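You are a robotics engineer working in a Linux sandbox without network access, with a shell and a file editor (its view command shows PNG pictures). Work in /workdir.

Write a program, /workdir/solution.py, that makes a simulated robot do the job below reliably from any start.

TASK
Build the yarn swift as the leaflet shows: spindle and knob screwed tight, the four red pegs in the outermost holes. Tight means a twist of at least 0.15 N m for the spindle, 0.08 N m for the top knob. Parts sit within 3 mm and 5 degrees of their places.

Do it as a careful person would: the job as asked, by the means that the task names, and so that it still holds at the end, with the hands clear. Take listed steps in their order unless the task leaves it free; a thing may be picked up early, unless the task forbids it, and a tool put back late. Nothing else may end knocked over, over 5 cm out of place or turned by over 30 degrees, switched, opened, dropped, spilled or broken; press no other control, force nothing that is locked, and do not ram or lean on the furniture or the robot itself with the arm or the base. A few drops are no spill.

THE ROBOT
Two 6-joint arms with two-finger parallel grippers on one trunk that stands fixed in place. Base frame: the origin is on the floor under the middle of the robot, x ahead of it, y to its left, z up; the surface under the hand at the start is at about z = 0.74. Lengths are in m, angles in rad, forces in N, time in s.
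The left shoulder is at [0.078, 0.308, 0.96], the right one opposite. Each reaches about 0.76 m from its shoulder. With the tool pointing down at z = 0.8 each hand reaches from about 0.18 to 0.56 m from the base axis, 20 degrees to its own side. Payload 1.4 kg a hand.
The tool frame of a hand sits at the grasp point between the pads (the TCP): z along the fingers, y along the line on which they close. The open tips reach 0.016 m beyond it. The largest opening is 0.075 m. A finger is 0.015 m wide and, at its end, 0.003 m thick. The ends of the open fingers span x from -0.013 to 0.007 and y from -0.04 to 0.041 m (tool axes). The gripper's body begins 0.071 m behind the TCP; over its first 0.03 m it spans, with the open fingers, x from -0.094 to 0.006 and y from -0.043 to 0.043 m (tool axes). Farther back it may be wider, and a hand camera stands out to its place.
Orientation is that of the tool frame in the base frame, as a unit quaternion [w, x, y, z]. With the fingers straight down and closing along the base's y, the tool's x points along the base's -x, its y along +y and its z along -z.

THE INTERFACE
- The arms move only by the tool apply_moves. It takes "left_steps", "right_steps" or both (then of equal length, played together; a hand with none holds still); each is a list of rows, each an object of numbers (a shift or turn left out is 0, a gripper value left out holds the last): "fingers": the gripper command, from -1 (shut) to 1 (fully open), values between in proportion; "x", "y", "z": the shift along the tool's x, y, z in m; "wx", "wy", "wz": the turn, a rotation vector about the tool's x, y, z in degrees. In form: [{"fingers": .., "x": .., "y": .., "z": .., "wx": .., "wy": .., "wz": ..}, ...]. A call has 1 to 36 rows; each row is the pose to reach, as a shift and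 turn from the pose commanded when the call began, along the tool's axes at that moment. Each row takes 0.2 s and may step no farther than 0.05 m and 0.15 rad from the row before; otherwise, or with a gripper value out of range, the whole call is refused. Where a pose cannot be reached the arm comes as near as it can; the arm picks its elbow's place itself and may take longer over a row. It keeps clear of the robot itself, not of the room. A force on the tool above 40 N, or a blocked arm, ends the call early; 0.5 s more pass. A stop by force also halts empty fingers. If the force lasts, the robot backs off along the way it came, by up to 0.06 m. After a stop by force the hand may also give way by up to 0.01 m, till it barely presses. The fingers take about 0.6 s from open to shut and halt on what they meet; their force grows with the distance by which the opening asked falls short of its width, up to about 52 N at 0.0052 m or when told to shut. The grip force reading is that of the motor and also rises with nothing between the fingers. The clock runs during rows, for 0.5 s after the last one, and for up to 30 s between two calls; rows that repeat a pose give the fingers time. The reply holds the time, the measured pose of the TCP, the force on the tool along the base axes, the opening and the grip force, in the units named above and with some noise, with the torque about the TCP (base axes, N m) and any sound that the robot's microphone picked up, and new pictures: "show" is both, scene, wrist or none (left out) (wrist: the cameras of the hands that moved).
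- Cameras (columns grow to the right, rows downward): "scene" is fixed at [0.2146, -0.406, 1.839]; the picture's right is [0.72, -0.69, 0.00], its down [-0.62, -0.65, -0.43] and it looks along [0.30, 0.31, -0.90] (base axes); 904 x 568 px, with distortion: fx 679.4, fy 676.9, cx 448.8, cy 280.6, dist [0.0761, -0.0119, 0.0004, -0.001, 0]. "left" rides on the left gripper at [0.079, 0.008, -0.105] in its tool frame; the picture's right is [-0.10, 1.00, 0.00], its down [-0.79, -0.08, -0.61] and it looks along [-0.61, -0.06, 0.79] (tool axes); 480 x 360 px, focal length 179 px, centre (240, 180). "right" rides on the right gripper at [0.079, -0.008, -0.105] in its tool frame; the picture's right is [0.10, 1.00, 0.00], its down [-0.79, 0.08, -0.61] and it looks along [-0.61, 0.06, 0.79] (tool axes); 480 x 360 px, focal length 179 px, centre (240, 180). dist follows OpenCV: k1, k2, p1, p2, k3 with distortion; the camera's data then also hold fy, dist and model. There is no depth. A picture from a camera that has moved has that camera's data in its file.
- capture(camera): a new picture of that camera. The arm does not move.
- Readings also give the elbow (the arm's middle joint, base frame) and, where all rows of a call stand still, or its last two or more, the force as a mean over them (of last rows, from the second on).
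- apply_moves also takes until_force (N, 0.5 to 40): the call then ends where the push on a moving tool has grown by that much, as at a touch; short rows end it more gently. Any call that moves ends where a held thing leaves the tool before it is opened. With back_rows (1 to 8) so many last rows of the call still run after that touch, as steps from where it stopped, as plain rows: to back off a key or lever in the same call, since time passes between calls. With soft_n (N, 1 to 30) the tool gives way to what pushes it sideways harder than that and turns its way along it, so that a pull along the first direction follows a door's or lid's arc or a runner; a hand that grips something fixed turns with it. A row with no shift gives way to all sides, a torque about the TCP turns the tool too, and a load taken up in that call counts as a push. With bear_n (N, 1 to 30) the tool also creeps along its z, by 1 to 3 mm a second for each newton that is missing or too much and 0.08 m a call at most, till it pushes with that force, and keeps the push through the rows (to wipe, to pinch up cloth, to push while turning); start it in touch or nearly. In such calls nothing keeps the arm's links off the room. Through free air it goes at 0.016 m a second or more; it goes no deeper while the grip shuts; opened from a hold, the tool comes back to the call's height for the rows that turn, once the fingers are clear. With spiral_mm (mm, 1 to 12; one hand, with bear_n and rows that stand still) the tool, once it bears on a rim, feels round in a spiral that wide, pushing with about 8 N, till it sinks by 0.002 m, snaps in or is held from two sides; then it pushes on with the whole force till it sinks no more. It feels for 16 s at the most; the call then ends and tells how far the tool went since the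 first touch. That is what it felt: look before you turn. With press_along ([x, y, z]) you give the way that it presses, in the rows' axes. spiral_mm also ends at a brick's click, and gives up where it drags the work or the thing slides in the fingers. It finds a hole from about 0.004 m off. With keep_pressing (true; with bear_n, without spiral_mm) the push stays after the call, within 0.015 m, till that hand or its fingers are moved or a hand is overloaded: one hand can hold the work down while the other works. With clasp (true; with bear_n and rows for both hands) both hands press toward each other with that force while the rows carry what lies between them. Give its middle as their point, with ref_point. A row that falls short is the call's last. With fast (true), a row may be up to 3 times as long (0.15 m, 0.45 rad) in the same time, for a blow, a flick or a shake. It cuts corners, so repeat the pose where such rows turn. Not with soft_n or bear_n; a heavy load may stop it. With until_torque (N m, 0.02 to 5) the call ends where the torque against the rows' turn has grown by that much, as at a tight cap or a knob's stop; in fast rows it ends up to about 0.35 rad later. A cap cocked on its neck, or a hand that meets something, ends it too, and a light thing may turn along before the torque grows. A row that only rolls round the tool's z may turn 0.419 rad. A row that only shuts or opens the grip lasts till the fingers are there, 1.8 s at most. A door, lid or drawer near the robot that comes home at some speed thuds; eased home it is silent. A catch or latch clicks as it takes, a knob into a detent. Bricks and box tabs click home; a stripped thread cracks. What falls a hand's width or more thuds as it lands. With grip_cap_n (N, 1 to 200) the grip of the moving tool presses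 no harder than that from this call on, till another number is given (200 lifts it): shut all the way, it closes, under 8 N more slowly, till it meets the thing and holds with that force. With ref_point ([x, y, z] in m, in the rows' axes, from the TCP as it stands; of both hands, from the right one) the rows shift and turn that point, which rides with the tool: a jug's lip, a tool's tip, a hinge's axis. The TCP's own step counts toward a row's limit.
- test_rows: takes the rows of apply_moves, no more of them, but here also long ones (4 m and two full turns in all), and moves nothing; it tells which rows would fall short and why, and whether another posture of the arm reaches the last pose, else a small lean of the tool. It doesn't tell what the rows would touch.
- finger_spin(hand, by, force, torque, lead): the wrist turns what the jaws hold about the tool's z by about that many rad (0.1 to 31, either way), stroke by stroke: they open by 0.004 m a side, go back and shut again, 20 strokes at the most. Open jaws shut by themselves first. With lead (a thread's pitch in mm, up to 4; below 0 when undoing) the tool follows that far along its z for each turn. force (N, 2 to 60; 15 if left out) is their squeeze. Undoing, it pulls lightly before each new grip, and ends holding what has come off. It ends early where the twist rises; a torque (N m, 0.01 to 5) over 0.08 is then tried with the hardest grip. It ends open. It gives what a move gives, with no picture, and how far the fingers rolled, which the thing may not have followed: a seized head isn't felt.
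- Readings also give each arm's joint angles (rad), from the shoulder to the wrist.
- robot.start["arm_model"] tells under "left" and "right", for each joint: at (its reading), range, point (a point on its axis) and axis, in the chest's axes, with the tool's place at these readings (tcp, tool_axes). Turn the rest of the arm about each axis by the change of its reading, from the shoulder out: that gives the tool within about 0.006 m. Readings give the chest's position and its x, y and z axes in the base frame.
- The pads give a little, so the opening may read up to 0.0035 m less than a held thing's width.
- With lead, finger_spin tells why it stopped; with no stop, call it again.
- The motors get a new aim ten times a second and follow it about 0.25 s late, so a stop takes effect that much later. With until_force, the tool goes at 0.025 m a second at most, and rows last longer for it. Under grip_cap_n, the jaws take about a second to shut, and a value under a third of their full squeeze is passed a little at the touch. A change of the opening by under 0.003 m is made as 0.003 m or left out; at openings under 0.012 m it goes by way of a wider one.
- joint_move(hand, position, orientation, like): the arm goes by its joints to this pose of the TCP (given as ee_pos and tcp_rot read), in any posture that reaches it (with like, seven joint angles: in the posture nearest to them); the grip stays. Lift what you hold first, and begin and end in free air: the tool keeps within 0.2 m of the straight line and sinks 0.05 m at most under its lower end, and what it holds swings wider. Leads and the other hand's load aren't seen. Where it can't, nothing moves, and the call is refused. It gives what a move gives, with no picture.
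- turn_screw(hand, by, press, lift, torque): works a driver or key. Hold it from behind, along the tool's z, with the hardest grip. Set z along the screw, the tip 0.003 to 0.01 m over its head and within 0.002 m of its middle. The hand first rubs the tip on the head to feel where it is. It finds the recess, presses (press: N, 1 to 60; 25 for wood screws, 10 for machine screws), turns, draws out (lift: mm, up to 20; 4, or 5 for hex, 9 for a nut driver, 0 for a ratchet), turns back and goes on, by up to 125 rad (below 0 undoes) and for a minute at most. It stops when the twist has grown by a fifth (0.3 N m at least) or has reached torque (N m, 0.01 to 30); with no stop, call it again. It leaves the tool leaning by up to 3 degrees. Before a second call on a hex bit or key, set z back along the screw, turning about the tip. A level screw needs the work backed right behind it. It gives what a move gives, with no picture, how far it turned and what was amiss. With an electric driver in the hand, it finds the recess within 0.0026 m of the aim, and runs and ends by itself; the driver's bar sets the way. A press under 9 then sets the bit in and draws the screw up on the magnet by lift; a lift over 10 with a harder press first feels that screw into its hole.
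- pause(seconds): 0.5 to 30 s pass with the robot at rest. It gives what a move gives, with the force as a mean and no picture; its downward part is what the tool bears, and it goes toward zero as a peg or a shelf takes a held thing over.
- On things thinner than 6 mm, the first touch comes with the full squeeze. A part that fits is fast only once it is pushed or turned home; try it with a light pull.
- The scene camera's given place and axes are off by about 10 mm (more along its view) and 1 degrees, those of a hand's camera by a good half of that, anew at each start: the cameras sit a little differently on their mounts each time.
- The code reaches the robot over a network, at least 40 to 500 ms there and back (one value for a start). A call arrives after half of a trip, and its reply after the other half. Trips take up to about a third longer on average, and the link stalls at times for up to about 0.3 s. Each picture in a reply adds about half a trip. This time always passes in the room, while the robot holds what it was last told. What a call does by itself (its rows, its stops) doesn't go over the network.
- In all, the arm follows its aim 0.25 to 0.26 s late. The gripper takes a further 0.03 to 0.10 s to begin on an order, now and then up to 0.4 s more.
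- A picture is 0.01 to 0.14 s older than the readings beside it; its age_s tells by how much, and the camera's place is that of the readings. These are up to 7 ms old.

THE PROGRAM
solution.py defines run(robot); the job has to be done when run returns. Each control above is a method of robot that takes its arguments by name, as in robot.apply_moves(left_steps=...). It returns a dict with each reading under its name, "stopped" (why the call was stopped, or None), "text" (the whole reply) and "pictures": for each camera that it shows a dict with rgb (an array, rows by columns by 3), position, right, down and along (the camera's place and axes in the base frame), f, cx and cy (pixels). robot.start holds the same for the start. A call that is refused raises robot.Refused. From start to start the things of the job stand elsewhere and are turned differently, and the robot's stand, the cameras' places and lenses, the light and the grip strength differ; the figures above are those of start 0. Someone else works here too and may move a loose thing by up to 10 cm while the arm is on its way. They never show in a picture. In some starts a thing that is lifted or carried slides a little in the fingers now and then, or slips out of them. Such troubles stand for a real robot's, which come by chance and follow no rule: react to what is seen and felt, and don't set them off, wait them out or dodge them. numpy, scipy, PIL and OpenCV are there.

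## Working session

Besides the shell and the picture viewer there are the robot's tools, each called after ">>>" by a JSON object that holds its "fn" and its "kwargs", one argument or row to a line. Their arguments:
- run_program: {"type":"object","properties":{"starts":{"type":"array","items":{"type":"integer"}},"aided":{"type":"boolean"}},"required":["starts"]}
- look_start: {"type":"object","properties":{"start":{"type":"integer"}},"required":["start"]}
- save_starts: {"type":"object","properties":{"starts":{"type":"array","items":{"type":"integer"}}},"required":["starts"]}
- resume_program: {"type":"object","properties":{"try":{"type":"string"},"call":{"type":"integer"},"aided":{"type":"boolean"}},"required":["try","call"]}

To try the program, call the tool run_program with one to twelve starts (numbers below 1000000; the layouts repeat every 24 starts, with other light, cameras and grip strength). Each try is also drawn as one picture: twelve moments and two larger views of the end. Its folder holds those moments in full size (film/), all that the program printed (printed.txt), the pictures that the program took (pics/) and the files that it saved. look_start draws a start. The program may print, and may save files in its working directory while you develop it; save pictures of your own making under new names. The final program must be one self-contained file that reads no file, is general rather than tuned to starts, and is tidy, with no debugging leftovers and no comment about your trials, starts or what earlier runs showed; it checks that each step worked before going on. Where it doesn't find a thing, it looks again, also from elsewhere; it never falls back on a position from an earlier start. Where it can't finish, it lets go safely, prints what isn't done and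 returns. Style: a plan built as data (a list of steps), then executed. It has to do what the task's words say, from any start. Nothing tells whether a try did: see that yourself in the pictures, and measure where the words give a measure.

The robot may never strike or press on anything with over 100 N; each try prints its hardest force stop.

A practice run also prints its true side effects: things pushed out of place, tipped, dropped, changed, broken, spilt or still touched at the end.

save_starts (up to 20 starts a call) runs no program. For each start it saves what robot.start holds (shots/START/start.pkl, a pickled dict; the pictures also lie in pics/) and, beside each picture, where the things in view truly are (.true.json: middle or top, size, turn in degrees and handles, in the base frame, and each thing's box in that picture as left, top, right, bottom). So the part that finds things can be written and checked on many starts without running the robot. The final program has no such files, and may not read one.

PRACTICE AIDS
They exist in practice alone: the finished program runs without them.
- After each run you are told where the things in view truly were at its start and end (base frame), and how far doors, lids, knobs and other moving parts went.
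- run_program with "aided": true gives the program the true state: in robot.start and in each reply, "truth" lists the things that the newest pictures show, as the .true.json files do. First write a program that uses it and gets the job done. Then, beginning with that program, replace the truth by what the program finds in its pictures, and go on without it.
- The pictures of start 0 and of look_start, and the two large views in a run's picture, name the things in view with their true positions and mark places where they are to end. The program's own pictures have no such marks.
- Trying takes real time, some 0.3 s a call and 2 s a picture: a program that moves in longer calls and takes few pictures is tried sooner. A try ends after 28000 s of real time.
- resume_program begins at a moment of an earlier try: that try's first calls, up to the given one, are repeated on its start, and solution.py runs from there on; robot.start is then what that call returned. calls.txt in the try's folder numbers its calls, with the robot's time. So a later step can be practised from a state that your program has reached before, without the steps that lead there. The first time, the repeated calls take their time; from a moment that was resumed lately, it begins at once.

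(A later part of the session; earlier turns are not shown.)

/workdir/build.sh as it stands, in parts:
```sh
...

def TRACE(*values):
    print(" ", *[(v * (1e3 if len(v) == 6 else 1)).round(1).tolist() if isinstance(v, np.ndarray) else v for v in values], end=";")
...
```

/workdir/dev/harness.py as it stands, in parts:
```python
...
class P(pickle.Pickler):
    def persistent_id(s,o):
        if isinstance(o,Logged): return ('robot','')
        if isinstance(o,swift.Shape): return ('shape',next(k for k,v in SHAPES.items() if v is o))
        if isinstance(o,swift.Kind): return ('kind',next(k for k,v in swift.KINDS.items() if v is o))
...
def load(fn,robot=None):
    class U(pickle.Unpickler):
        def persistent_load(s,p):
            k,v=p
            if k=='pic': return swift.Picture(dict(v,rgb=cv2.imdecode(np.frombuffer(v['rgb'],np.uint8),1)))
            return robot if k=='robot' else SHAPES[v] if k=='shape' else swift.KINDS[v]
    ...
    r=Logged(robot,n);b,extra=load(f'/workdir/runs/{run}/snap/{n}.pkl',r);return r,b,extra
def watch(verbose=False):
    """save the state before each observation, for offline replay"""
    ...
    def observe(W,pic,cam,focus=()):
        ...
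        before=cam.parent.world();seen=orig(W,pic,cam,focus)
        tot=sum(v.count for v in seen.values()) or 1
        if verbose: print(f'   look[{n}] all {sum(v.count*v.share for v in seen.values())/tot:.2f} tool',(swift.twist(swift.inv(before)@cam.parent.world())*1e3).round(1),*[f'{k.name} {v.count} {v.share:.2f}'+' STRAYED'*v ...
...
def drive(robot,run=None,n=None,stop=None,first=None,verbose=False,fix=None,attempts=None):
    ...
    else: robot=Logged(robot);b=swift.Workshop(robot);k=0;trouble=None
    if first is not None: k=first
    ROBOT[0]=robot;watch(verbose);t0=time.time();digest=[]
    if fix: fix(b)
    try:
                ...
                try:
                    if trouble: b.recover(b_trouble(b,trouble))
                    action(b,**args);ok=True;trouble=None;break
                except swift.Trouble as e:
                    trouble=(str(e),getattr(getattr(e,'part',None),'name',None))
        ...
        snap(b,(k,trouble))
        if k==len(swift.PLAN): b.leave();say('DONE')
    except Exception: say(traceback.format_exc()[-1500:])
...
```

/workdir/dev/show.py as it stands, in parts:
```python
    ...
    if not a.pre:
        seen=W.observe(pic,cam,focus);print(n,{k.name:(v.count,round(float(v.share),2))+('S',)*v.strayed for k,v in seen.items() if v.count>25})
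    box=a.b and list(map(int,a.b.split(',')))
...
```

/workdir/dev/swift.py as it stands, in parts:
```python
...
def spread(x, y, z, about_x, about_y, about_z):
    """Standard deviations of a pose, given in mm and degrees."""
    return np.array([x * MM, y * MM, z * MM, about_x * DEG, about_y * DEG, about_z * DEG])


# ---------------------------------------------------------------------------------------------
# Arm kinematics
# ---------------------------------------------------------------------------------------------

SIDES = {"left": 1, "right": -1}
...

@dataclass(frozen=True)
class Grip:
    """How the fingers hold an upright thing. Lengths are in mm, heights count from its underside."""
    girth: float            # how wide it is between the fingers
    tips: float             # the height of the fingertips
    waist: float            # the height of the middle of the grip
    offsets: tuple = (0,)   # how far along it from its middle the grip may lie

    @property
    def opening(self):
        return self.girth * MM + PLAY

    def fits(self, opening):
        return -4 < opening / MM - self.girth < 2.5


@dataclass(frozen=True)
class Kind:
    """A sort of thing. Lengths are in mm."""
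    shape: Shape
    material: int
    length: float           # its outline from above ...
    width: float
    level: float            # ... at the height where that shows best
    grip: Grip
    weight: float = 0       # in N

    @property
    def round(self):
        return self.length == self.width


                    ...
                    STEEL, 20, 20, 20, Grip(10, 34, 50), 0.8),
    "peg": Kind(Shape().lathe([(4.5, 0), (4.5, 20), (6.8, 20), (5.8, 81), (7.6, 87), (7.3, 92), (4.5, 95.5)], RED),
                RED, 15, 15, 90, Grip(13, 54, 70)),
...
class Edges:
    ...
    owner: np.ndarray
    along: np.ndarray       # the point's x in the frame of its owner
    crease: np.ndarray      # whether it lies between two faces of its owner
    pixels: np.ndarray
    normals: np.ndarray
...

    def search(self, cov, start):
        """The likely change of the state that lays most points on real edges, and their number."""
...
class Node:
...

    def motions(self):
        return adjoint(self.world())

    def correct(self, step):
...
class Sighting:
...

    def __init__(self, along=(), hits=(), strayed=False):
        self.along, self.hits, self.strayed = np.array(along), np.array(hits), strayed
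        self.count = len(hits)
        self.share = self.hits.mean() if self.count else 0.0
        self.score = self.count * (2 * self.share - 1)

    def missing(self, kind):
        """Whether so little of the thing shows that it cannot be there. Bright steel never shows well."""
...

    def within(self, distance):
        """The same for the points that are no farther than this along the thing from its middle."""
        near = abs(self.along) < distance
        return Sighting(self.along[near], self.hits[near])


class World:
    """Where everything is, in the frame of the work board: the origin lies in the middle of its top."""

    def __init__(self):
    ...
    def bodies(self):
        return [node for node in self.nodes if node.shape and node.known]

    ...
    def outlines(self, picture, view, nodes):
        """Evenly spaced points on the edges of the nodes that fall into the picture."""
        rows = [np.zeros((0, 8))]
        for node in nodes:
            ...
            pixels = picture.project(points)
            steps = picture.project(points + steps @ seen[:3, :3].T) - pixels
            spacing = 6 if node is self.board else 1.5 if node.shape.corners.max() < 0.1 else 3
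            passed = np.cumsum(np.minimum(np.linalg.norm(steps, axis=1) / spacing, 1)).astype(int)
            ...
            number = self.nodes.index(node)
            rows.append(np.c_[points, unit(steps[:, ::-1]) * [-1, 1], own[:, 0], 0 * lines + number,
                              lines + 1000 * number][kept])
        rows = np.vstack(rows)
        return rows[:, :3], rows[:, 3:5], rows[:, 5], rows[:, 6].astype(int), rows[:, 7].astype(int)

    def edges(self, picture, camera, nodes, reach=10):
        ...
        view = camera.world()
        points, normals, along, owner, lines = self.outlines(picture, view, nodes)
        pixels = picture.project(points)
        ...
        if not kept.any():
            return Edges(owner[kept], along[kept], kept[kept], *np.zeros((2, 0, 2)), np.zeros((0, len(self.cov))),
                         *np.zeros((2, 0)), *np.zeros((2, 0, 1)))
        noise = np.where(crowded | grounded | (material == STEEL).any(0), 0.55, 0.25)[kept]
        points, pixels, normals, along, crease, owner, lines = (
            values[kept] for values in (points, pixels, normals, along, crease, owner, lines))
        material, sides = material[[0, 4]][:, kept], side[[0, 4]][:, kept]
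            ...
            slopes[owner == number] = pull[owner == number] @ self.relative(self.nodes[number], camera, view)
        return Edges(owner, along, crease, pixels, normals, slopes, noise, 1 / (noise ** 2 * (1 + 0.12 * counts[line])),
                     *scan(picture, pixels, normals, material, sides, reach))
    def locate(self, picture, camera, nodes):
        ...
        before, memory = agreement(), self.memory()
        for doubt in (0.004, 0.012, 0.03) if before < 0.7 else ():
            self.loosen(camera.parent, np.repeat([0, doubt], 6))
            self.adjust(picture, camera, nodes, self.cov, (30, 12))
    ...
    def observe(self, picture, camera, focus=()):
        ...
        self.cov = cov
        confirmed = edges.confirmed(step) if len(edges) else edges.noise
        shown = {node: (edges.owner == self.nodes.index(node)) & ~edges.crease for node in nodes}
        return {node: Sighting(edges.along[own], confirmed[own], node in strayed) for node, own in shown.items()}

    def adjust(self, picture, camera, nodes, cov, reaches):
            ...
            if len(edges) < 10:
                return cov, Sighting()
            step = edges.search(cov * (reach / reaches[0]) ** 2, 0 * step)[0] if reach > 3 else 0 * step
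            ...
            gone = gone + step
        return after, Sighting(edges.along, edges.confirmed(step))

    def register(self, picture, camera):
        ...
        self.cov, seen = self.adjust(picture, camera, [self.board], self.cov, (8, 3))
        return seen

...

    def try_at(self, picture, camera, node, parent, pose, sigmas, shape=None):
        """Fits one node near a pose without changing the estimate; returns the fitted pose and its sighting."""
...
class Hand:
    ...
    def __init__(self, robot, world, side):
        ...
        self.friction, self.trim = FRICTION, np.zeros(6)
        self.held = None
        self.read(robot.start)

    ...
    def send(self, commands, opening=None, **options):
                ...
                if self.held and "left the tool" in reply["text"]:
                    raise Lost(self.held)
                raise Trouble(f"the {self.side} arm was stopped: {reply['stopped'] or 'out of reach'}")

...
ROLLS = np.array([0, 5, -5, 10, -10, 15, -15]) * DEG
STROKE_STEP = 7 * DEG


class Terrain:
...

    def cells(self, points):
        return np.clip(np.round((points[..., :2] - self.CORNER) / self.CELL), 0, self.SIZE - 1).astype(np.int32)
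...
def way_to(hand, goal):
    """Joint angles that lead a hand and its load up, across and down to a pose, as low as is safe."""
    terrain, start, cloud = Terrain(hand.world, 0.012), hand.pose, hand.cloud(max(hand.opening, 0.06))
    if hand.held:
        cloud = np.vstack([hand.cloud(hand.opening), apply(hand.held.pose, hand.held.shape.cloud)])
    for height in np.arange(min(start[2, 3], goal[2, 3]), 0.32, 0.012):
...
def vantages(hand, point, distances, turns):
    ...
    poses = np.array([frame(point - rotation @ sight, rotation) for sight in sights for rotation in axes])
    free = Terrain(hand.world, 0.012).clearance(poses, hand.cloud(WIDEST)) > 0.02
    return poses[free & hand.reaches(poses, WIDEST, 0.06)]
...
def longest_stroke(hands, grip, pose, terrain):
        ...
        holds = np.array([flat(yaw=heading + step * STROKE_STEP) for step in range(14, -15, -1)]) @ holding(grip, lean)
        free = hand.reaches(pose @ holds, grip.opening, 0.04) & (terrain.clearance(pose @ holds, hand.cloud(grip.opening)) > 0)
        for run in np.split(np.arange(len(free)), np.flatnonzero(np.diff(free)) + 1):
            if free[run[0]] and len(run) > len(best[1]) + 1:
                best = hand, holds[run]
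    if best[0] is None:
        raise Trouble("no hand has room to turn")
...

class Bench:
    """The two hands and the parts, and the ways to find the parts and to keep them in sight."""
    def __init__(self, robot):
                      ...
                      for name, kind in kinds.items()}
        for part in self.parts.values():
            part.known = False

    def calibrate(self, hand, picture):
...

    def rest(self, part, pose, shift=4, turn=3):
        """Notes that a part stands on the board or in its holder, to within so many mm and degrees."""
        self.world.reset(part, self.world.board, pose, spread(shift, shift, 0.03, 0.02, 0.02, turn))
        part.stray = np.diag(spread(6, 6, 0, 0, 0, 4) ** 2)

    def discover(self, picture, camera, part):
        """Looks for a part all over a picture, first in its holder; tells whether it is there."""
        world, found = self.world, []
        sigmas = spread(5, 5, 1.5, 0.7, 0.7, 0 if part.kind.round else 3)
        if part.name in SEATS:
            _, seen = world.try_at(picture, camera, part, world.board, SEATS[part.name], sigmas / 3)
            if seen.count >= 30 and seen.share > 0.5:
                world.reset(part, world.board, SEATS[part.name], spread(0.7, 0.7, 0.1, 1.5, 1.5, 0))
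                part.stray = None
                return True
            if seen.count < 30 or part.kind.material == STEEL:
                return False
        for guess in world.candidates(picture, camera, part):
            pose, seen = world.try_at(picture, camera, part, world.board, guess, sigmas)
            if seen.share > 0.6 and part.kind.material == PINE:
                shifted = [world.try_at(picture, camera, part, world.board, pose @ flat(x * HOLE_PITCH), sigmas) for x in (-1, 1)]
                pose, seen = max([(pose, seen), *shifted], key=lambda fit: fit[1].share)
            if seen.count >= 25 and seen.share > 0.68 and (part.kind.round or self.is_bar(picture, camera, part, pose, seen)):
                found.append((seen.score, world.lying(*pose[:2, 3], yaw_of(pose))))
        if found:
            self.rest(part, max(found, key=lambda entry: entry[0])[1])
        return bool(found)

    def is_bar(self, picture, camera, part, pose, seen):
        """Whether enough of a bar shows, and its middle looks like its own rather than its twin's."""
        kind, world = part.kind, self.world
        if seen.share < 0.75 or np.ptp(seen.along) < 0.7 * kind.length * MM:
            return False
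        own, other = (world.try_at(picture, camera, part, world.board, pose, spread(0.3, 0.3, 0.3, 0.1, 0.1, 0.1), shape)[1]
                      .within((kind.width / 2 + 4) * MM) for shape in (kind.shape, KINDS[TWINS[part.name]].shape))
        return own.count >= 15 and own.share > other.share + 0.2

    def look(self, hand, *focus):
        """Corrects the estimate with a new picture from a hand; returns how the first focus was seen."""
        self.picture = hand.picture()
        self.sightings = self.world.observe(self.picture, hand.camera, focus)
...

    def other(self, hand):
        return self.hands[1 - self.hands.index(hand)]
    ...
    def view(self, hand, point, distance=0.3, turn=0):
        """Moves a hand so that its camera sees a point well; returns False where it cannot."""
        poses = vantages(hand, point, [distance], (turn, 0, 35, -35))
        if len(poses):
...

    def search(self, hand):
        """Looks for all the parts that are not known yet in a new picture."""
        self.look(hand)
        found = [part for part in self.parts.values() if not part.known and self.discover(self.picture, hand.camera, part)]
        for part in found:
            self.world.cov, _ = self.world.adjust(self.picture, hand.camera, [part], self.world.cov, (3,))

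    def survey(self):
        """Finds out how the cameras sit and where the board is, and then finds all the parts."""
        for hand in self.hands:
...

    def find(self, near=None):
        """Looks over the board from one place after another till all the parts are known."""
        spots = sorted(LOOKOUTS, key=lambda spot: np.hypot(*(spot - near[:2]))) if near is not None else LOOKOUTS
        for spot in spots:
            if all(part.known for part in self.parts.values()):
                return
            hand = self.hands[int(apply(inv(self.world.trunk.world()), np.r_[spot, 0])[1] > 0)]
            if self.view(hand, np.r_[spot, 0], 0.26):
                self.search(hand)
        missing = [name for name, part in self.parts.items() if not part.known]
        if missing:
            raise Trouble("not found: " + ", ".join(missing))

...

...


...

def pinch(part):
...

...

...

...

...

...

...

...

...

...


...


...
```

View /workdir/tmp/w.png

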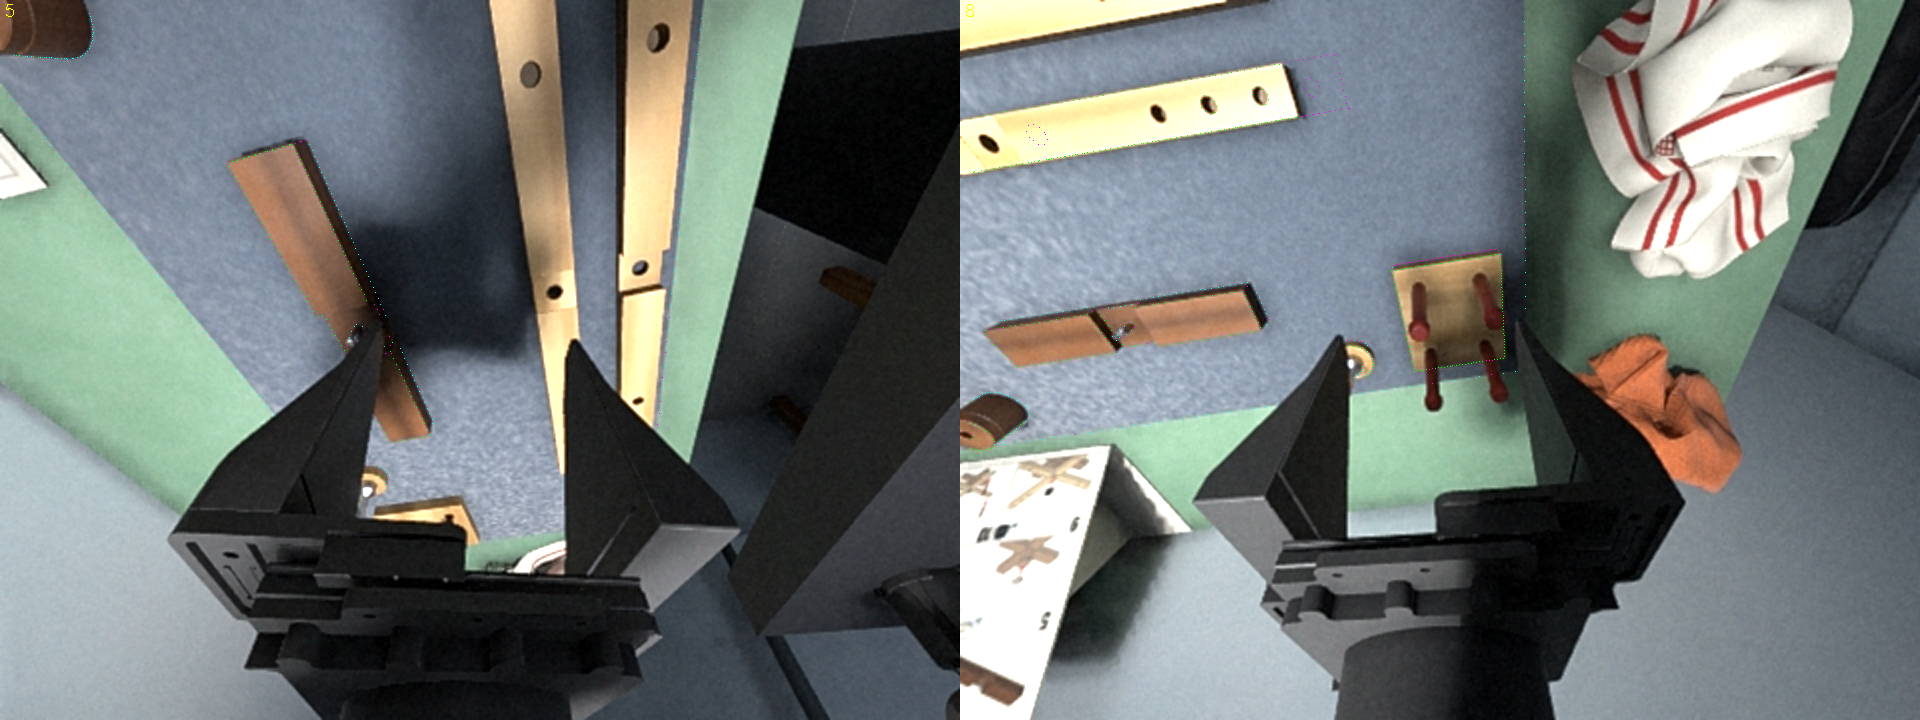

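```bash
cd /workdir && python - <<'E'
import re
def sub(fn,a,b,n=1):
    s=open(fn).read();assert s.count(a)>=1,(fn,a);open(fn,'w').write(s.replace(a,b))
sub('src/b_shapes.py',"[(4.5, 0), (4.5, 20), (6.8, 20), (5.8, 81), (7.6, 87), (7.3, 92), (4.5, 95.5)]","[(4.5, 0), (4.5, 20), (7, 23), (5.8, 79.5), (8, 87), (7.5, 93.5), (5.5, 96)]")
f='src/c_vision.py'
sub(f,"""    along: np.ndarray       # the point's x in the frame of its owner
""","""    along: np.ndarray       # the point's x in the frame of its owner
    mark: np.ndarray        # whether its edge runs across that x, so that it fixes a bar lengthwise
""")
sub(f,"""    def __init__(self, along=(), hits=(), strayed=False):
        self.along, self.hits, self.strayed = np.array(along), np.array(hits), strayed
        self.count = len(hits)
        self.share = self.hits.mean() if self.count else 0.0
        self.score = self.count * (2 * self.share - 1)
""","""    def __init__(self, edges, hits):
        self.edges, self.hits, self.count = edges, hits, len(hits)
        self.share = hits.mean() if self.count else 0.0
        self.score = self.count * (2 * self.share - 1)

    def __getitem__(self, chosen):
        return Sighting(self.edges[chosen], self.hits[chosen])

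    @property
    def marks(self):
        return self[self.edges.mark]
""")
sub(f,'''
    def within(self, distance):
        """The same for the points that are no farther than this along the thing from its middle."""
        near = abs(self.along) < distance
        return Sighting(self.along[near], self.hits[near])
''','')
sub(f,"rows = [np.zeros((0, 8))]","rows = [np.zeros((0, 9))]")
sub(f,"""            steps = picture.project(points + steps @ seen[:3, :3].T) - pixels
""","""            mark = abs(unit(steps)[:, 0]) < 0.9
            steps = picture.project(points + steps @ seen[:3, :3].T) - pixels
""")
sub(f,"own[:, 0], 0 * lines + number,","own[:, 0], mark, 0 * lines + number,")
sub(f,"rows[:, 5], rows[:, 6].astype(int), rows[:, 7].astype(int)","rows[:, 5], rows[:, 6] > 0, *rows[:, 7:].astype(int).T")
sub(f,"points, normals, along, owner, lines = self.outlines","points, normals, along, mark, owner, lines = self.outlines")
sub(f,"return Edges(owner[kept], along[kept], kept[kept], *np.zeros","return Edges(owner[kept], along[kept], mark[kept], crease[kept], *np.zeros")
sub(f,"""        points, pixels, normals, along, crease, owner, lines = (
            values[kept] for values in (points, pixels, normals, along, crease, owner, lines))""","""        points, pixels, normals, along, mark, crease, owner, lines = (
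            values[kept] for values in (points, pixels, normals, along, mark, crease, owner, lines))""")
sub(f,"return Edges(owner, along, crease, pixels,","return Edges(owner, along, mark, crease, pixels,")
sub(f,"""        confirmed = edges.confirmed(step) if len(edges) else edges.noise
        shown = {node: (edges.owner == self.nodes.index(node)) & ~edges.crease for node in nodes}
        return {node: Sighting(edges.along[own], confirmed[own], node in strayed) for node, own in shown.items()}
""","""        TRACE(*["STRAYED " + node.name for node in strayed])
        return Sighting(edges, edges.confirmed(step))[~edges.crease]

    def of(self, sighting, nodes):
        \"\"\"The part of a sighting that belongs to some nodes.\"\"\"
        return sighting[np.isin(sighting.edges.owner, [self.nodes.index(node) for node in nodes])]
""")
sub(f,"return cov, Sighting()","return cov, Sighting(edges, np.zeros(len(edges)))")
sub(f,"Sighting(edges.along, edges.confirmed(step))","Sighting(edges, edges.confirmed(step))")
sub(f,"*np.zeros((2, 0)), *np.zeros((2, 0, 1)))","*np.zeros((2, 0)), *np.zeros((2, 0, 1)))")
E
./build.sh; cat > tmp/st1.py <<'E'
import sys,glob; sys.path.insert(0,'/workdir/dev')
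from harness import *
from swift import *
swift.TRACE=lambda *a:0
rows=[]
for s in sys.argv[1:]:
  for f in sorted(glob.glob(f'/workdir/runs/042_start{s}/obs/*.pkl')):
    W,pic,cam,focus=load(f);n=int(f[-8:-4])
    if s=='36' and n>206: break
    seen=W.observe(pic,cam,focus)
    for k in W.bodies():
        if k.kind:
            a=W.of(seen,[k]);t=W.of(seen,[m for m in W.nodes if m.under(k)])
            rows.append((s,n,k.name,k in focus,isinstance(k.parent,Tool),a.count,a.share,a.marks.count,a.marks.share,t.count,t.share,t.marks.count,t.marks.share))
    sp=[k for k in W.nodes if k.name=='spindle'][0]
    if not sp.known or sp.parent is not W.board or n<60:
        _,q=W.try_at(pic,cam,sp,W.board,SEATS['spindle'],spread(5,5,1.5,.7,.7,0)/3)
        rows.append((s,n,'holder',sp.parent is W.board,False,q.count,q.share))
pickle.dump(rows,open(f'tmp/st1_{sys.argv[1]}.pkl','wb'))
E
(python tmp/st1.py 24 27 29 32 & python tmp/st1.py 36 40 43 45; wait) 2>&1 | tail -5; python - <<'E'
import pickle,numpy as np
R=pickle.load(open('/workdir/tmp/st1_24.pkl','rb'))+pickle.load(open('/workdir/tmp/st1_36.pkl','rb'))
q=lambda v:(len(v),np.percentile(v,[0,1,5,25,50,95,100]).round(2).tolist()) if len(v) else None
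for p in (True,False): print('holder',p,q([r[6] for r in R if r[2]=='holder' and r[3]==p and r[5]>=30]))
for name in sorted({r[2] for r in R}-{'holder','peg 2','peg 3','peg 4'}):
  for held in (False,True):
    S=[r for r in R if r[2]==name and r[3] and r[4]==held and not(r[0]=='24' and name=='upper arm')]
    if S: print(name,'held'*held,'tree',q([r[10] for r in S if r[9]>=20]),*(('marks',q([r[12] for r in S if r[11]>=15])) if 'arm' in name or 'foot' in name else ()))
print('alias',q([r[12] for r in R if r[0]=='24' and r[2]=='upper arm' and r[11]>=15]),[(r[1],r[11],round(r[12],2)) for r in R if r[0]=='24' and r[2]=='upper arm' and r[3]][:8])
E
```

```text
holder True (115, [0.29, 0.33, 0.43, 0.52, 0.66, 0.82, 0.86])
holder False (347, [0.0, 0.0, 0.0, 0.02, 0.13, 0.41, 0.76])
collar  tree (34, [0.65, 0.67, 0.73, 0.83, 0.91, 0.98, 0.99])
collar held tree (41, [0.26, 0.27, 0.49, 0.77, 0.87, 0.92, 0.96])
cross foot  tree (36, [0.62, 0.66, 0.85, 0.93, 0.95, 0.99, 1.0]) marks (32, [0.5, 0.56, 0.74, 0.95, 0.98, 1.0, 1.0])
cross foot held tree (67, [0.65, 0.65, 0.73, 0.9, 0.96, 1.0, 1.0]) marks (65, [0.14, 0.42, 0.73, 0.93, 0.96, 1.0, 1.0])
knob  tree (56, [0.45, 0.45, 0.48, 0.57, 0.73, 0.97, 0.98])
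knob held tree (23, [0.62, 0.63, 0.63, 0.78, 0.83, 0.96, 0.97])
lower arm  tree (221, [0.43, 0.52, 0.81, 0.88, 0.92, 0.99, 1.0]) marks (220, [0.08, 0.2, 0.81, 0.93, 0.97, 1.0, 1.0])
lower arm held tree (39, [0.66, 0.69, 0.75, 0.84, 0.93, 0.99, 0.99]) marks (36, [0.47, 0.51, 0.62, 0.7, 0.78, 0.97, 1.0])
peg 1  tree (60, [0.74, 0.76, 0.87, 0.94, 0.97, 1.0, 1.0])
peg 1 held tree (83, [0.64, 0.66, 0.67, 0.74, 0.82, 1.0, 1.0])
ring  tree (32, [0.65, 0.66, 0.69, 0.8, 0.86, 0.98, 1.0])
ring held tree (52, [0.53, 0.55, 0.57, 0.78, 0.87, 0.94, 0.96])
spindle  tree (90, [0.32, 0.39, 0.42, 0.61, 0.68, 0.88, 1.0])
spindle held tree (40, [0.46, 0.46, 0.49, 0.55, 0.63, 0.78, 0.8])
studded foot  tree (341, [0.66, 0.72, 0.76, 0.86, 0.91, 0.99, 1.0]) marks (340, [0.55, 0.63, 0.7, 0.79, 0.86, 1.0, 1.0])
upper arm  tree (52, [0.88, 0.9, 0.95, 0.97, 0.99, 1.0, 1.0]) marks (37, [0.63, 0.65, 0.72, 0.93, 1.0, 1.0, 1.0])
upper arm held tree (63, [0.77, 0.79, 0.82, 0.95, 0.98, 1.0, 1.0]) marks (62, [0.67, 0.71, 0.81, 0.89, 0.94, 1.0, 1.0])
washer  tree (22, [0.64, 0.65, 0.7, 0.78, 0.9, 1.0, 1.0])
washer held tree (22, [0.52, 0.54, 0.61, 0.72, 0.78, 0.89, 0.89])
alias (78, [0.04, 0.04, 0.05, 0.37, 0.4, 0.56, 0.65]) [(243, 27, np.float64(0.37)), (244, 24, np.float64(0.46)), (245, 27, np.float64(0.48)), (247, 26, np.float64(0.54)), (248, 27, np.float64(0.56)), (249, 27, np.float64(0.63)), (252, 26, np.float64(0.65)), (256, 24, np.float64(0.58))]
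```

```bash
cd /workdir && python - <<'E'
def sub(fn,a,b):
    s=open(fn).read();assert s.count(a)==1,(fn,a,s.count(a));open(fn,'w').write(s.replace(a,b))
def between(fn,a,b,new):
    s=open(fn).read();i=s.index(a);j=s.index(b,i) if b else len(s);open(fn,'w').write(s[:i]+new+s[j:])
f='src/c_vision.py'
sub(f,"""    def motions(self):
        return adjoint(self.world())
""","""    def found(self):
        return self.known and (self.parent is None or self.parent.found())

    def motions(self):
        return adjoint(self.world())
""")
sub(f,"if node.shape and node.known]","if node.shape and node.found()]")
between(f,"    def missing(self, kind):","\n\nclass World",'''    @property
    def merit(self):
        return self.score + 2 * self.marks.score

    def missing(self, kind):
        """Whether so little of the thing shows that it cannot be there. Bright steel never shows well."""
        return self.count >= 20 and self.share < (0.25 if kind.material == STEEL else 0.4)

    def convincing(self, kind):
        return self.count >= 25 and self.share > (0.4 if kind.material == STEEL else 0.65)
''')
sub(f,'''    def of(self, sighting, nodes):
        """The part of a sighting that belongs to some nodes."""
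        return sighting[np.isin(sighting.edges.owner, [self.nodes.index(node) for node in nodes])]
''','''    def of(self, sighting, node):
        """The share of a sighting that belongs to a node and to what sits on it."""
        return sighting[np.isin(sighting.edges.owner, [number for number, other in enumerate(self.nodes) if other.under(node)])]
''')
between(f,"    def try_at(",None,'''    def try_at(self, picture, camera, node, parent, pose, doubt, shape=None):
        """Fits a node with what sits on it near a pose, and changes nothing; returns its pose and sighting."""
        memory = self.memory()
        node.parent, node.pose, node.known, node.shape = parent, pose, True, shape or node.shape
        nodes = [other for other in self.bodies() if other.under(node)]
        _, seen = self.adjust(picture, camera, nodes, self.widened(0 * self.cov, node, doubt), (10, 5, 3))
        pose = node.pose
        self.recall(memory)
        return pose, seen

    def best_of(self, picture, camera, node, parent, poses, doubt):
        """The best of the fits near several poses."""
        return max((self.try_at(picture, camera, node, parent, pose, doubt) for pose in poses), key=lambda fit: fit[1].merit)
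''')
f='src/a_geometry.py'
sub(f,'''about_z * DEG])
''','''about_z * DEG])


def doubt(*sigmas):
    """The covariance of a pose with these standard deviations."""
    return np.diag(spread(*sigmas) ** 2)
''')
sub('src/c_vision.py',"def try_at(self, picture, camera, node, parent, pose, doubt, shape=None)","def try_at(self, picture, camera, node, parent, pose, cov, shape=None)")
sub('src/c_vision.py',"node, doubt), (10, 5, 3))","node, cov), (10, 5, 3))")
sub('src/c_vision.py',"poses, doubt):","poses, cov):")
sub('src/c_vision.py',"parent, pose, doubt) for","parent, pose, cov) for")
sub('src/c_vision.py',"for doubt in (0.004, 0.012, 0.03)","for sigma in (0.004, 0.012, 0.03)")
sub('src/c_vision.py',"np.repeat([0, doubt], 6)","np.repeat([0, sigma], 6)")
f='src/d_hands.py'
sub(f,"""                    raise Lost(self.held)
""","""                    part, self.held = self.held, None
                    raise Lost(part)
""")
sub(f,"        self.held = None\n        self.read","        self.held = self.source = None     # the part in the fingers, and the tool's pose where it was taken\n        self.read")
f='src/e_planning.py'
sub(f,'''    def cells(self, points):''','''    @classmethod
    def for_travel(cls, world):
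        """A wide berth for everything, and for what is not found yet, wherever it may be."""
        terrain = cls(world, 0.012)
        tops = [apply(node.world(), node.shape.cloud)[:, 2].max() for node in world.nodes if node.kind and not node.found()]
        terrain.heights = np.maximum(terrain.heights, max(tops, default=-1) - 0.01)
        return terrain

    def cells(self, points):''')
sub(f,"terrain, start, cloud = Terrain(hand.world, 0.012), hand.pose,","terrain, start, cloud = Terrain.for_travel(hand.world), hand.pose,")
sub(f,"apply(hand.held.pose, hand.held.shape.cloud)])","apply(inv(start) @ raised(hand.held.world(), -SAG), hand.held.shape.cloud)])")
sub(f,"STROKE_STEP = 7 * DEG\n","STROKE_STEP = 7 * DEG\nSAG = 0.01      # the extra room under a carried part, in case it slides in the fingers\n")
sub(f,"free = Terrain(hand.world, 0.012).clearance(poses, hand.cloud(WIDEST)) > 0.02","free = Terrain.for_travel(hand.world).clearance(poses, hand.cloud(WIDEST)) > 0.02")
f='src/f_bench.py'
sub(f,'''class Bench:''','''@dataclass(frozen=True)
class Joint:
    """Where a part belongs."""
    part: Node
    base: Node
    seat: np.ndarray        # its pose in the base's frame
    hover: float            # the height over the seat at which it is lined up
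    near: float = 1.5 * MM  # the height over the seat under which it counts as on

    def goal(self):
        """The seat, turned about its z as near to the part's present heading as the part's shape allows."""
        return turned_like(self.base.world() @ self.seat, self.part)

    def misfit(self):
        return twist(inv(self.goal()) @ self.part.world())

    def aside(self):
        """How far the part is beside its seat, in the board's axes."""
        return (self.part.world() - self.goal())[:3, 3] * [1, 1, 0]

    def over(self, height, shift=0):
        """The tool's pose that holds the part at some height over the seat."""
        return frame(height * UP + shift) @ self.goal() @ inv(self.part.pose)


def turned_like(goal, part):
    turn = yaw_of(inv(goal) @ part.world())
    return goal @ flat(yaw=turn if part.kind.round else turn - wrap(turn, np.pi))


class Bench:''')
sub(f,'''        for part in self.parts.values():
            part.known = False
''','''        self.joints = {}
        for part in self.parts.values():
            part.known = False
''')
between(f,"    def rest(self","    def other(self",'''    def rest(self, part, pose, shift=4, turn=3):
        """Notes that a part stands on the board, to within so many mm and degrees."""
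        self.world.reset(part, self.world.board, pose, spread(shift, shift, 0.03, 0.02, 0.02, turn))
        part.stray = doubt(6, 6, 0, 0, 0, 4)

    def lose(self, part):
        """Notes that a part has to be looked for. If the arms sit on it, they may have swung, too."""
        if not part.under(self.world.board):
            self.rest(part, self.world.lying(*part.world()[:2, 3], yaw_of(part.world())))
        for node in (part, self.parts["lower arm"]):
            node.known = node.known and not node.under(part)

    def missing(self):
        return [part for part in self.parts.values() if not part.known]

    def in_holder(self, picture, camera, part):
        if part.name not in SEATS:
            return False
        _, seen = self.world.try_at(picture, camera, part, self.world.board, SEATS[part.name], doubt(1.5, 1.5, 0.5, 0.3, 0.3, 0))
        if seen.convincing(part.kind):
            self.world.reset(part, self.world.board, SEATS[part.name], spread(0.7, 0.7, 0.1, 1.5, 1.5, 0))
            part.stray = None
        return part.known

    def on_base(self, picture, camera, part):
        """Looks for a part where it has been brought to: on its seat, or caught on the way there."""
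        joint = self.joints.get(part.name)
        if not joint or not joint.base.found():
            return False
        if part.name == "lower arm":
            poses = [joint.seat @ flat(yaw=yaw) for yaw in np.arange(0, 360, 6) * DEG]
        else:
            poses = [raised(joint.seat, height) for height in np.arange(0, joint.hover, 8 * MM)]
        pose, seen = self.world.best_of(picture, camera, part, joint.base, poses, doubt(1, 1, 3, 1, 1, 3))
        if seen.convincing(part.kind) and seen.count >= 50:
            self.world.reset(part, joint.base, pose, spread(0.5, 0.5, 1, 1, 1, 1))
            part.stray = doubt(1, 1, 3, 1, 1, 8)
        return part.known

    def on_board(self, picture, camera, part):
        """Looks for a part that stands anywhere in a picture."""
        world, kind, found = self.world, part.kind, []
        loaded = any(other.parent is part for other in self.parts.values())
        guesses = world.candidates(picture, camera, part) if kind.material != STEEL else []
        if loaded:
            guesses += [part.pose @ flat(yaw=yaw) for yaw in np.arange(-40, 50, 10) * DEG]
        for guess in guesses:
            cov = doubt(5, 5, 1.5, 0.7, 0.7, 0 if kind.round else 3)
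            pose, seen = world.try_at(picture, camera, part, world.board, guess, cov)
            if seen.share > 0.6 and kind.material == PINE:
                pose, seen = world.best_of(picture, camera, part, world.board, look_alikes(pose), cov)
            if seen.convincing(kind) and (kind.round or loaded or self.is_bar(picture, camera, part, pose, seen)):
                found.append((seen.merit, world.lying(*pose[:2, 3], yaw_of(pose))))
        if found:
            self.rest(part, max(found, key=lambda entry: entry[0])[1])
        return part.known

    def is_bar(self, picture, camera, part, pose, seen):
        """Whether enough of a bar shows, and its middle looks like its own rather than its twin's."""
        kind, world = part.kind, self.world
        if seen.share < 0.75 or seen.marks.share < 0.6 or np.ptp(seen.edges.along) < 0.6 * kind.length * MM:
            return False
        own, other = (world.try_at(picture, camera, part, world.board, pose, doubt(0.3, 0.3, 0.3, 0.1, 0.1, 0.1), shape)[1]
                      for shape in (kind.shape, KINDS[TWINS[part.name]].shape))
        own, other = (sighting[abs(sighting.edges.along) < (kind.width / 2 + 4) * MM] for sighting in (own, other))
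        return own.count >= 15 and own.share > other.share + 0.2

    def look(self, hand, *focus):
        """Corrects the estimate with a new picture from a hand."""
        self.picture = hand.picture()
        self.sighting = self.world.observe(self.picture, hand.camera, focus)

    def seen(self, part):
        return self.world.of(self.sighting, part)

''')
sub(f,'''class Bench:''','''def look_alikes(pose):
    """The poses of an arm in which some of its holes lie where they do in this one."""
    return [pose @ flat(count * HOLE_PITCH) for count in range(-2, 3)]


class Bench:''')
sub(f,"poses = vantages(hand, point, [distance], (turn, 0, 35, -35))","poses = vantages(hand, point, distance + np.array([0, 0.04, 0.08]), (turn, 0, 35, -35))")
between(f,"    def search(self","    def survey(",'''    def search(self, hand):
        """Looks for all the parts that are not known in a new picture."""
        self.look(hand)
        for part in self.missing():
            if any(where(self.picture, hand.camera, part) for where in (self.in_holder, self.on_base, self.on_board)):
                TRACE("found", part.name, part.parent.name, part.world()[:3, 3] * 1e3)
                self.world.cov, _ = self.world.adjust(self.picture, hand.camera, [part], self.world.cov, (3,))

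''')
between(f,"    def find(self",None,'''    def find(self, near=None):
        """Looks over the board from one place after another till all the parts are known."""
        spots = LOOKOUTS if near is None else [near, *sorted(LOOKOUTS, key=lambda spot: np.hypot(*(spot - near)))]
        for turn, spot in product((0, 50, -50), spots):
            if not self.missing():
                return
            hand = self.hands[int(apply(inv(self.world.trunk.world()), np.r_[spot, 0])[1] > 0)]
            if self.view(hand, np.r_[spot, 0], 0.26, turn):
                self.search(hand)
        if self.missing():
            raise Trouble("not found: " + ", ".join(part.name for part in self.missing()))
''')
f='src/g_skills.py'
between(f,"\n@dataclass(frozen=True)\nclass Joint","\ndef pinch(","")
between(f,"    def sight(self","    def reach(",'''    def sight(self, hand, part, *others):
        """Looks at a part and at what it goes with, which have to be about where they are expected."""
        self.look(hand, *others, part)
        if part is hand.held and min(self.seen(part).share, self.seen(part).marks.share) < 0.6:
            self.reconsider(hand, part, slides(part), part.stray)
        for node in (part, *others):
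            if node.kind and self.seen(node).missing(node.kind):
                raise Lost(node)

    def reconsider(self, hand, part, poses, cov):
        """Moves the estimate of a part to one of some other poses, if that suits the last picture much better."""
        world, picture = self.world, self.picture
        _, now = world.try_at(picture, hand.camera, part, part.parent, part.pose, cov / 100)
        pose, best = world.best_of(picture, hand.camera, part, part.parent, poses, cov)
        if best.convincing(part.kind) and best.merit > now.merit + 20 + 0.7 * now.marks.count:
            TRACE("RECONSIDERED", part.name, twist(inv(part.pose) @ pose), now.merit, best.merit)
            steady, part.steady, part.pose = part.steady, False, pose
            world.cov = world.widened(world.cov, part, cov / 4)
            self.sighting = world.observe(picture, hand.camera, [part])
            part.steady = steady

''')
sub(f,'''class Handling(Bench):''','''def slides(part):
    """The poses in the tool that a held part may come to by sliding down and swinging between the fingers."""
    down, grip = -part.parent.world()[2, :3] * [1, 0, 1], pinch(part)
    return [frame(down * way * MM) @ part.pose @ grip @ frame(rotation=ry(swing * DEG)) @ inv(grip)
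            for way, swing in product((0, 8, 16, 24), (0, -12, 12))]


class Handling(Bench):''')
sub(f,'''grip.opening)
        self.sight(hand, part)
        hand.glide(within''','''grip.opening)
        self.sight(hand, part)
        if part.name in ARMS and part.parent is self.world.board:
            self.reconsider(hand, part, look_alikes(part.pose), doubt(5, 2, 0.5, 0.2, 0.2, 1))
        hand.glide(within''')
sub(f,"""        world.reparent(part, hand.tool)
""","""        if part.parent is world.board:
            self.homes[part], hand.source = part.pose, hand.pose
        world.reparent(part, hand.tool)
""")
sub(f,"axes @ np.diag(spread(1.2, 0, 5, 0, 8, 0) ** 2) @ axes.T","axes @ doubt(1.2, 0, 5, 0, 8, 0) @ axes.T")
sub(f,"axes @ np.diag(spread(0.4, 0.7, 0.7, 1, 1, 1) ** 2) @ axes.T","axes @ doubt(0.4, 0.7, 0.7, 1, 1, 1) @ axes.T")
sub(f,"np.diag(spread(2, 2, 4, 1, 1, 3) ** 2)","doubt(2, 2, 4, 1, 1, 3)")
sub(f,"np.diag(spread(0, 0, 0, 0, 0, 8) ** 2)","doubt(0, 0, 0, 0, 0, 8)")
sub(f,"self.sightings[part].count, round(self.sightings[part].share, 2)","self.seen(part).count, round(self.seen(part).share, 2)")
sub(f,"""            heights = np.maximum(height + np.array(PECK if stalls else DESCENT) * MM, -6 * MM)
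            probe = rz(2.4 * stalls)[0] * 0.4 * MM * np.sqrt(np.clip(stalls - 2, 0, 14))
            hand.follow(hand.angles(np.array([joint.over(z, probe - drift) for z in heights])), 0)
""","""            probe = rz(2.4 * stalls)[0] * 0.4 * MM * np.sqrt(np.clip(stalls - 2, 0, 14))
            way = DESCENT if not stalls else RUB if stalls % 3 == 0 else PECK
            hand.follow(hand.angles(np.array([joint.over(max(height + z, -6 * MM), (x, y, 0) + probe - drift) for x, y, z in way])), 0)
            TRACE("D" if way is DESCENT else "R" if way is RUB else "P")
""")
sub(f,"DESCENT, PECK = (-2, -5, -8, -10), (2, 3.5, 3.5, 2, 0, -2, -4, -6)    # heights in mm over where a part has got to\n",
"""# Ways for a part on its way down, from the height that it has got to.
DESCENT = np.outer([-2, -5, -8, -10], UP) * MM
PECK = np.outer([2, 3.5, 3.5, 2, 0, -2, -4, -6], UP) * MM
RUB = np.array([rz(share * 4 * np.pi) @ (4 * np.sin(share * np.pi), 0, -3) for share in np.linspace(0, 1, 21)]) * MM
EMPTY = 4 * MM      # fingers that shut farther than this hold nothing
""")
sub(f,"self.travel(hand, raised(put, joint.hover + 0.012))","self.travel(hand, within_reach(hand, raised(put, joint.hover + 0.012 + SAG)))")
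sub(f,"""        part = joint.part
        for _ in range(4):
            carry, stop""","""        part = joint.part
        if part.parent is joint.base and joint.misfit()[2] < joint.near + 3 * MM and self.seated(self.regard(part), joint):
            return
        for _ in range(4):
            carry, stop""")
between(f,"    def recover(",None,'''    def set_down(self, hand):
        """Puts the held part back where it was taken, by feel if it cannot be done by sight."""
        part, board = hand.held, self.world.board
        try:
            self.place(hand, hand.source, Joint(part, board, self.homes[part], 0.02))
        except Trouble:
            if hand.held:
                self.travel(hand, within_reach(hand, raised(hand.source, 0.04)))
                hand.glide(hand.source, 0.03, bias=0)
                self.release(hand, board)
        self.lose(part)

    def clear(self, hand):
        """Lifts a hand off the work, with what it still holds."""
        if hand.held and hand.opening < EMPTY:
            self.lose(hand.held)
            hand.held = None
        if not hand.held:
            hand.grip(min(hand.opening + PLAY, WIDEST))
        if hand.pose[2, 3] < 0.17:
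            hand.glide(within_reach(hand, raised(hand.pose, 0.06)), 0.06)

    def recover(self, trouble, afresh):
        """Gets the hands clear after some trouble, and finds again what has been lost.

        A held part is kept, unless it is to be taken afresh, is not seen or is in the way of a search.
        """
        lost = trouble.part if isinstance(trouble, Lost) else None
        if lost and lost not in [hand.held for hand in self.hands]:
            self.lose(lost)
        for hand in self.hands:
            self.clear(hand)
        for hand in self.hands:
            if hand.held and self.missing():
                self.search(hand)
            if hand.held and (afresh or hand.held is lost or self.missing()):
                self.set_down(hand)
        if self.missing():
            self.find(self.missing()[0].world()[:2, 3])
''')
sub('src/f_bench.py',"        self.joints = {}\n","        self.joints, self.homes = {}, {}     # where each part belongs, and where it was taken from\n")
sub('src/f_bench.py',"    def search(self, hand):",'''    def regard(self, part):
        """Brings the camera that gets the nearest to a part over it; returns its hand."""
        point = part.world()[:3, 3]
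        for hand in self.hands[::1 if apply(inv(self.world.trunk.world()), point)[1] < 0 else -1]:
            if self.view(hand, point, 0.2):
                return hand
        raise Trouble(f"no camera gets a view of the {part.name}")

    def search(self, hand):''')
f='src/h_steps.py'
sub(f,"self.joints, self.turned = {}, dict.fromkeys(self.parts, 0.0)","self.turned = dict.fromkeys(self.parts, 0.0)")
sub(f,"""        joint = Joint(self.parts[part], self.parts[base], seat, hover, near)
        self.bring(joint)
        self.joints[part] = joint
""","""        self.joints[part] = Joint(self.parts[part], self.parts[base], seat, hover, near)
        self.bring(self.joints[part])
""")
sub(f,"""        self.fit(part, base, flat(z=height, yaw=np.pi / 2 - yaw_of(self.parts[base].world())), hover)
""","""        node = self.parts[part]
        heading = yaw_of(node.world()) if node.parent is self.parts[base] else np.pi / 2
        self.fit(part, base, flat(z=height, yaw=heading - yaw_of(self.parts[base].world())), hover)
""")
sub(f,"""        taken = [(joint""","""        if part in self.joints:
            self.bring(self.joints[part])
            return
        taken = [(joint""")
between(f,"    def leave(self","\n\ndef step(",'''    def leave(self):
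        """Sets down what a hand still holds, and takes both hands clear."""
        for hand in self.hands:
            with suppress(*self.mishaps):
                self.clear(hand)
                if hand.held:
                    self.set_down(hand)
        for hand in self.hands:
            with suppress(*self.mishaps):
                self.park(hand)
''')
sub(f,"        self.turned = dict","        self.mishaps = Trouble, robot.Refused, np.linalg.LinAlgError\n        self.turned = dict")
sub(f,"""    for _ in range(ATTEMPTS):
        try:
            if trouble:
                shop.recover(trouble)""","""    for attempt in range(ATTEMPTS):
        try:
            if trouble:
                shop.recover(trouble, afresh=attempt % 2 == 0)""")
sub(f,"except Trouble as error:","except shop.mishaps as error:")
f='dev/harness.py'
between(f,"        tot=sum(v.count","        return seen",'''        if verbose: print(f'   look[{n}] {seen.share:.2f}',*[f'{k.name} {W.of(seen,k).count} {W.of(seen,k).share:.2f}'+(miss(W,k) if isinstance(k.parent,swift.Tool) else '') for k in focus if k.kind])
''')
sub(f,"def watch(","""def miss(W,k):
    T=ROBOT[0].__dict__.get('seen',{});S=swift
    L=T.get('skein peg' if k.name.startswith('peg') else NAMES.get(k.name,k.name))
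    if 'work board' not in T or not L: return ''
    t=T['work board'][0];B=S.flat(*t['centre'][:2],.748,(t['yaw']+90)*S.DEG);c=S.apply(k.world(),(k.shape.cloud.min(0)+k.shape.cloud.max(0))/2)
    e,t=min(((c-S.apply(S.inv(B),t['centre']),t['tilt']) for t in L),key=lambda v:np.linalg.norm(v[0]))
    return f' err{(e*1e3).round().astype(int).tolist()}t{t}/{S.tilt_of(k.world())/S.DEG:.0f}'
def watch(""")
sub(f,"b.recover(b_trouble(b,trouble))","b.recover(b_trouble(b,trouble),attempt%2==0 and attempt>0)")
sub(f,"except swift.Trouble as e:","except (swift.Trouble,robot.Refused) as e:")
sub(f,"    if first is not None: k=first\n","    if first is not None: k=first\n    b.__dict__.setdefault('homes',{});b.mishaps=(swift.Trouble,robot.Refused)\n")
sub(f,"        if isinstance(o,swift.Shape):","        if isinstance(o,type) and o.__name__=='Refused': return ('none','')\n        if isinstance(o,swift.Sighting): return ('none','')\n        if isinstance(o,swift.Shape):")
sub(f,"            if k=='pic':","            if k=='none': return None\n            if k=='pic':")
sub(f,"        if k==len(swift.PLAN): b.leave();say('DONE')","        if k!=stop: b.leave();say('DONE' if k==len(swift.PLAN) else 'LEFT')")
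sub('dev/show.py',"print(n,{k.name:(v.count,round(float(v.share),2))+('S',)*v.strayed for k,v in seen.items() if v.count>25})","print(n,{k.name:(v.count,round(float(v.share),2)) for k in W.bodies() if k.kind and (v:=W.of(seen,k)).count>25})")
E
./build.sh && python -m pyflakes dev/final.py 2>&1 | head; cat > tmp/t_rc.py <<'E'
import sys,glob; sys.path.insert(0,'/workdir/dev')
from harness import *
from swift import *
class B(Workshop):
    def __init__(s,W,pic): s.world=W;s.picture=pic;s.parts={k.name:k for k in W.nodes if k.kind};s.joints={}
class H: pass
for run,n,name in (('43',166,'collar'),('40',162,'collar'),('40',161+15,'collar'),('24',243,'upper arm'),('27',232,'upper arm'),('27',75,'spindle'),('27',76,'spindle'),('27',377,'peg 1')):
    have=sorted(int(f[-8:-4]) for f in glob.glob(f'/workdir/runs/042_start{run}/obs/*.pkl'));n=min(have,key=lambda k:abs(k-n))
    W,pic,cam,focus=load(f'/workdir/runs/042_start{run}/obs/{n:04d}.pkl');b=B(W,pic);h=H();h.camera=cam;p=b.parts[name]
    b.sighting=W.observe(pic,cam,focus);t=time.time();print(run,n,name,p.parent.name,round(b.seen(p).share,2),end=' ')
    if isinstance(p.parent,Tool): b.reconsider(h,p,slides(p),p.stray)
    else: b.reconsider(h,p,look_alikes(p.pose),doubt(5,2,.5,.2,.2,1))
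    print(round(b.seen(p).share,2),round(time.time()-t,2))
# false and true finds on the base
for run in ('27','29','45'):
  b,_=load(sorted(glob.glob(f'/workdir/runs/042_start{run}/snap/*.pkl'),key=lambda f:int(f.split('/')[-1][:-4]))[-1]);J=b.joints;res={}
  for f in sorted(glob.glob(f'/workdir/runs/042_start{run}/obs/*.pkl'))[10::3]:
    W,pic,cam,focus=load(f);W.observe(pic,cam,focus);c=B(W,pic)
    for name in ('cross foot','spindle','collar','ring','upper arm','washer','knob'):
        j=J[name];p=c.parts[name];base=c.parts[j.base.name];on=p.parent is base
        if isinstance(p.parent,Tool) or not base.found() or (not on and name in('upper arm','washer','knob') and c.parts['lower arm'].parent is W.board): continue
        if on and any(c.parts[k].parent is not W.board for k in list(J)[list(J).index(name)+1:]): continue
        m=W.memory();c.joints={name:Joint(p,base,j.seat,j.hover)};p.known=False
        res.setdefault((name,on),[]).append(int(c.on_base(pic,cam,p)));W.recall(m)
  print(run,{k:f'{sum(v)}/{len(v)}' for k,v in res.items()})
E
python tmp/t_rc.py
```

```text
python3.13: No module named pyflakes
 ;43 166 collar left 0.29   RECONSIDERED collar [2.1, -1.2, -15.9, -31.4, -54.4, 0.0] -199.0 200.00000000000006; ;0.88 0.67
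 ;40 162 collar right 0.26   RECONSIDERED collar [0.7, 0.2, -10.2, -5.6, 15.7, -0.0] -89.0 344.0; ;0.88 0.59
 ;40 174 collar right 0.91 0.91 0.53
 ;24 243 upper arm board 0.89   RECONSIDERED upper arm [-34.5, -0.1, 0.5, -0.2, -2.5, 0.4] 146.0 255.0; ;0.99 0.39
 ;27 232 upper arm board 1.0 1.0 0.26
 ;27 74 spindle left 0.56 0.56 0.49
 ;27 77 spindle left 0.56 0.56 0.49
 ;27 377 peg 1 left 0.69 0.69 0.48
 ; ; ; ; ; ; ; ; ; ; ; ; ; ; ; ; ; ; ; ; ; ; ; ; ; ; ; ; ; ; ; ; ; ; ; ; ; ; ;  STRAYED peg 1; ; ; ;  STRAYED peg 1; ; ;27 {('cross foot', False): '0/6', ('spindle', False): '0/9', ('collar', False): '0/15', ('ring', False): '0/18', ('cross foot', True): '1/1', ('spindle', True): '3/4', ('collar', True): '0/2', ('ring', True): '0/1', ('upper arm', False): '0/3', ('washer', False): '0/7', ('knob', False): '0/10', ('upper arm', True): '2/3', ('washer', True): '1/2', ('knob', True): '8/14'}
 ; ; ; ; ; ; ; ; ; ; ; ; ; ; ; ; ; ; ; ; ; ; ; ; ; ; ; ; ; ; ; ; ; ; ; ; ;  STRAYED knob; ; ; ; ; ; ; ;  STRAYED peg 1; ; ; ; ; ;29 {('cross foot', False): '0/1', ('spindle', False): '0/4', ('collar', False): '0/10', ('ring', False): '0/13', ('cross foot', True): '2/2', ('spindle', True): '4/4', ('collar', True): '1/2', ('ring', True): '1/2', ('upper arm', False): '0/2', ('washer', False): '0/19', ('knob', False): '0/22', ('upper arm', True): '3/3', ('washer', True): '0/1', ('knob', True): '4/11'}
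 ; ; ;  STRAYED cross foot; ; ; ; ; ; ; ; ; ; ; ; ; ; ; ; ; ; ; ;  STRAYED lower arm; ; ; ; ; ; ; ; ;  STRAYED washer; ; ; ; ; ; ; ; ; ; ; ; ; ; ; ;45 {('spindle', False): '0/8', ('collar', False): '0/13', ('ring', False): '0/18', ('cross foot', False): '0/1', ('cross foot', True): '2/2', ('spindle', True): '3/4', ('collar', True): '0/4', ('ring', True): '0/1', ('upper arm', False): '0/3', ('washer', False): '0/7', ('knob', False): '0/11', ('upper arm', True): '1/2', ('washer', True): '1/2', ('knob', True): '3/12'}
```

```bash
cd /workdir && sed -i 's/seen.convincing(part.kind) and seen.count >= 50/seen.convincing(part.kind) and seen.count >= 35/' src/f_bench.py && sed -i 's/^def TRACE(\*values):/def TRACE(*values):\n    if not values: return/' build.sh && ./build.sh && cat > solution.py <<'E'
import sys; sys.path.insert(0,'/workdir/dev')
from harness import *
def run(robot): drive(robot,verbose=True,attempts=4)
E
```

```text
(no output)
```

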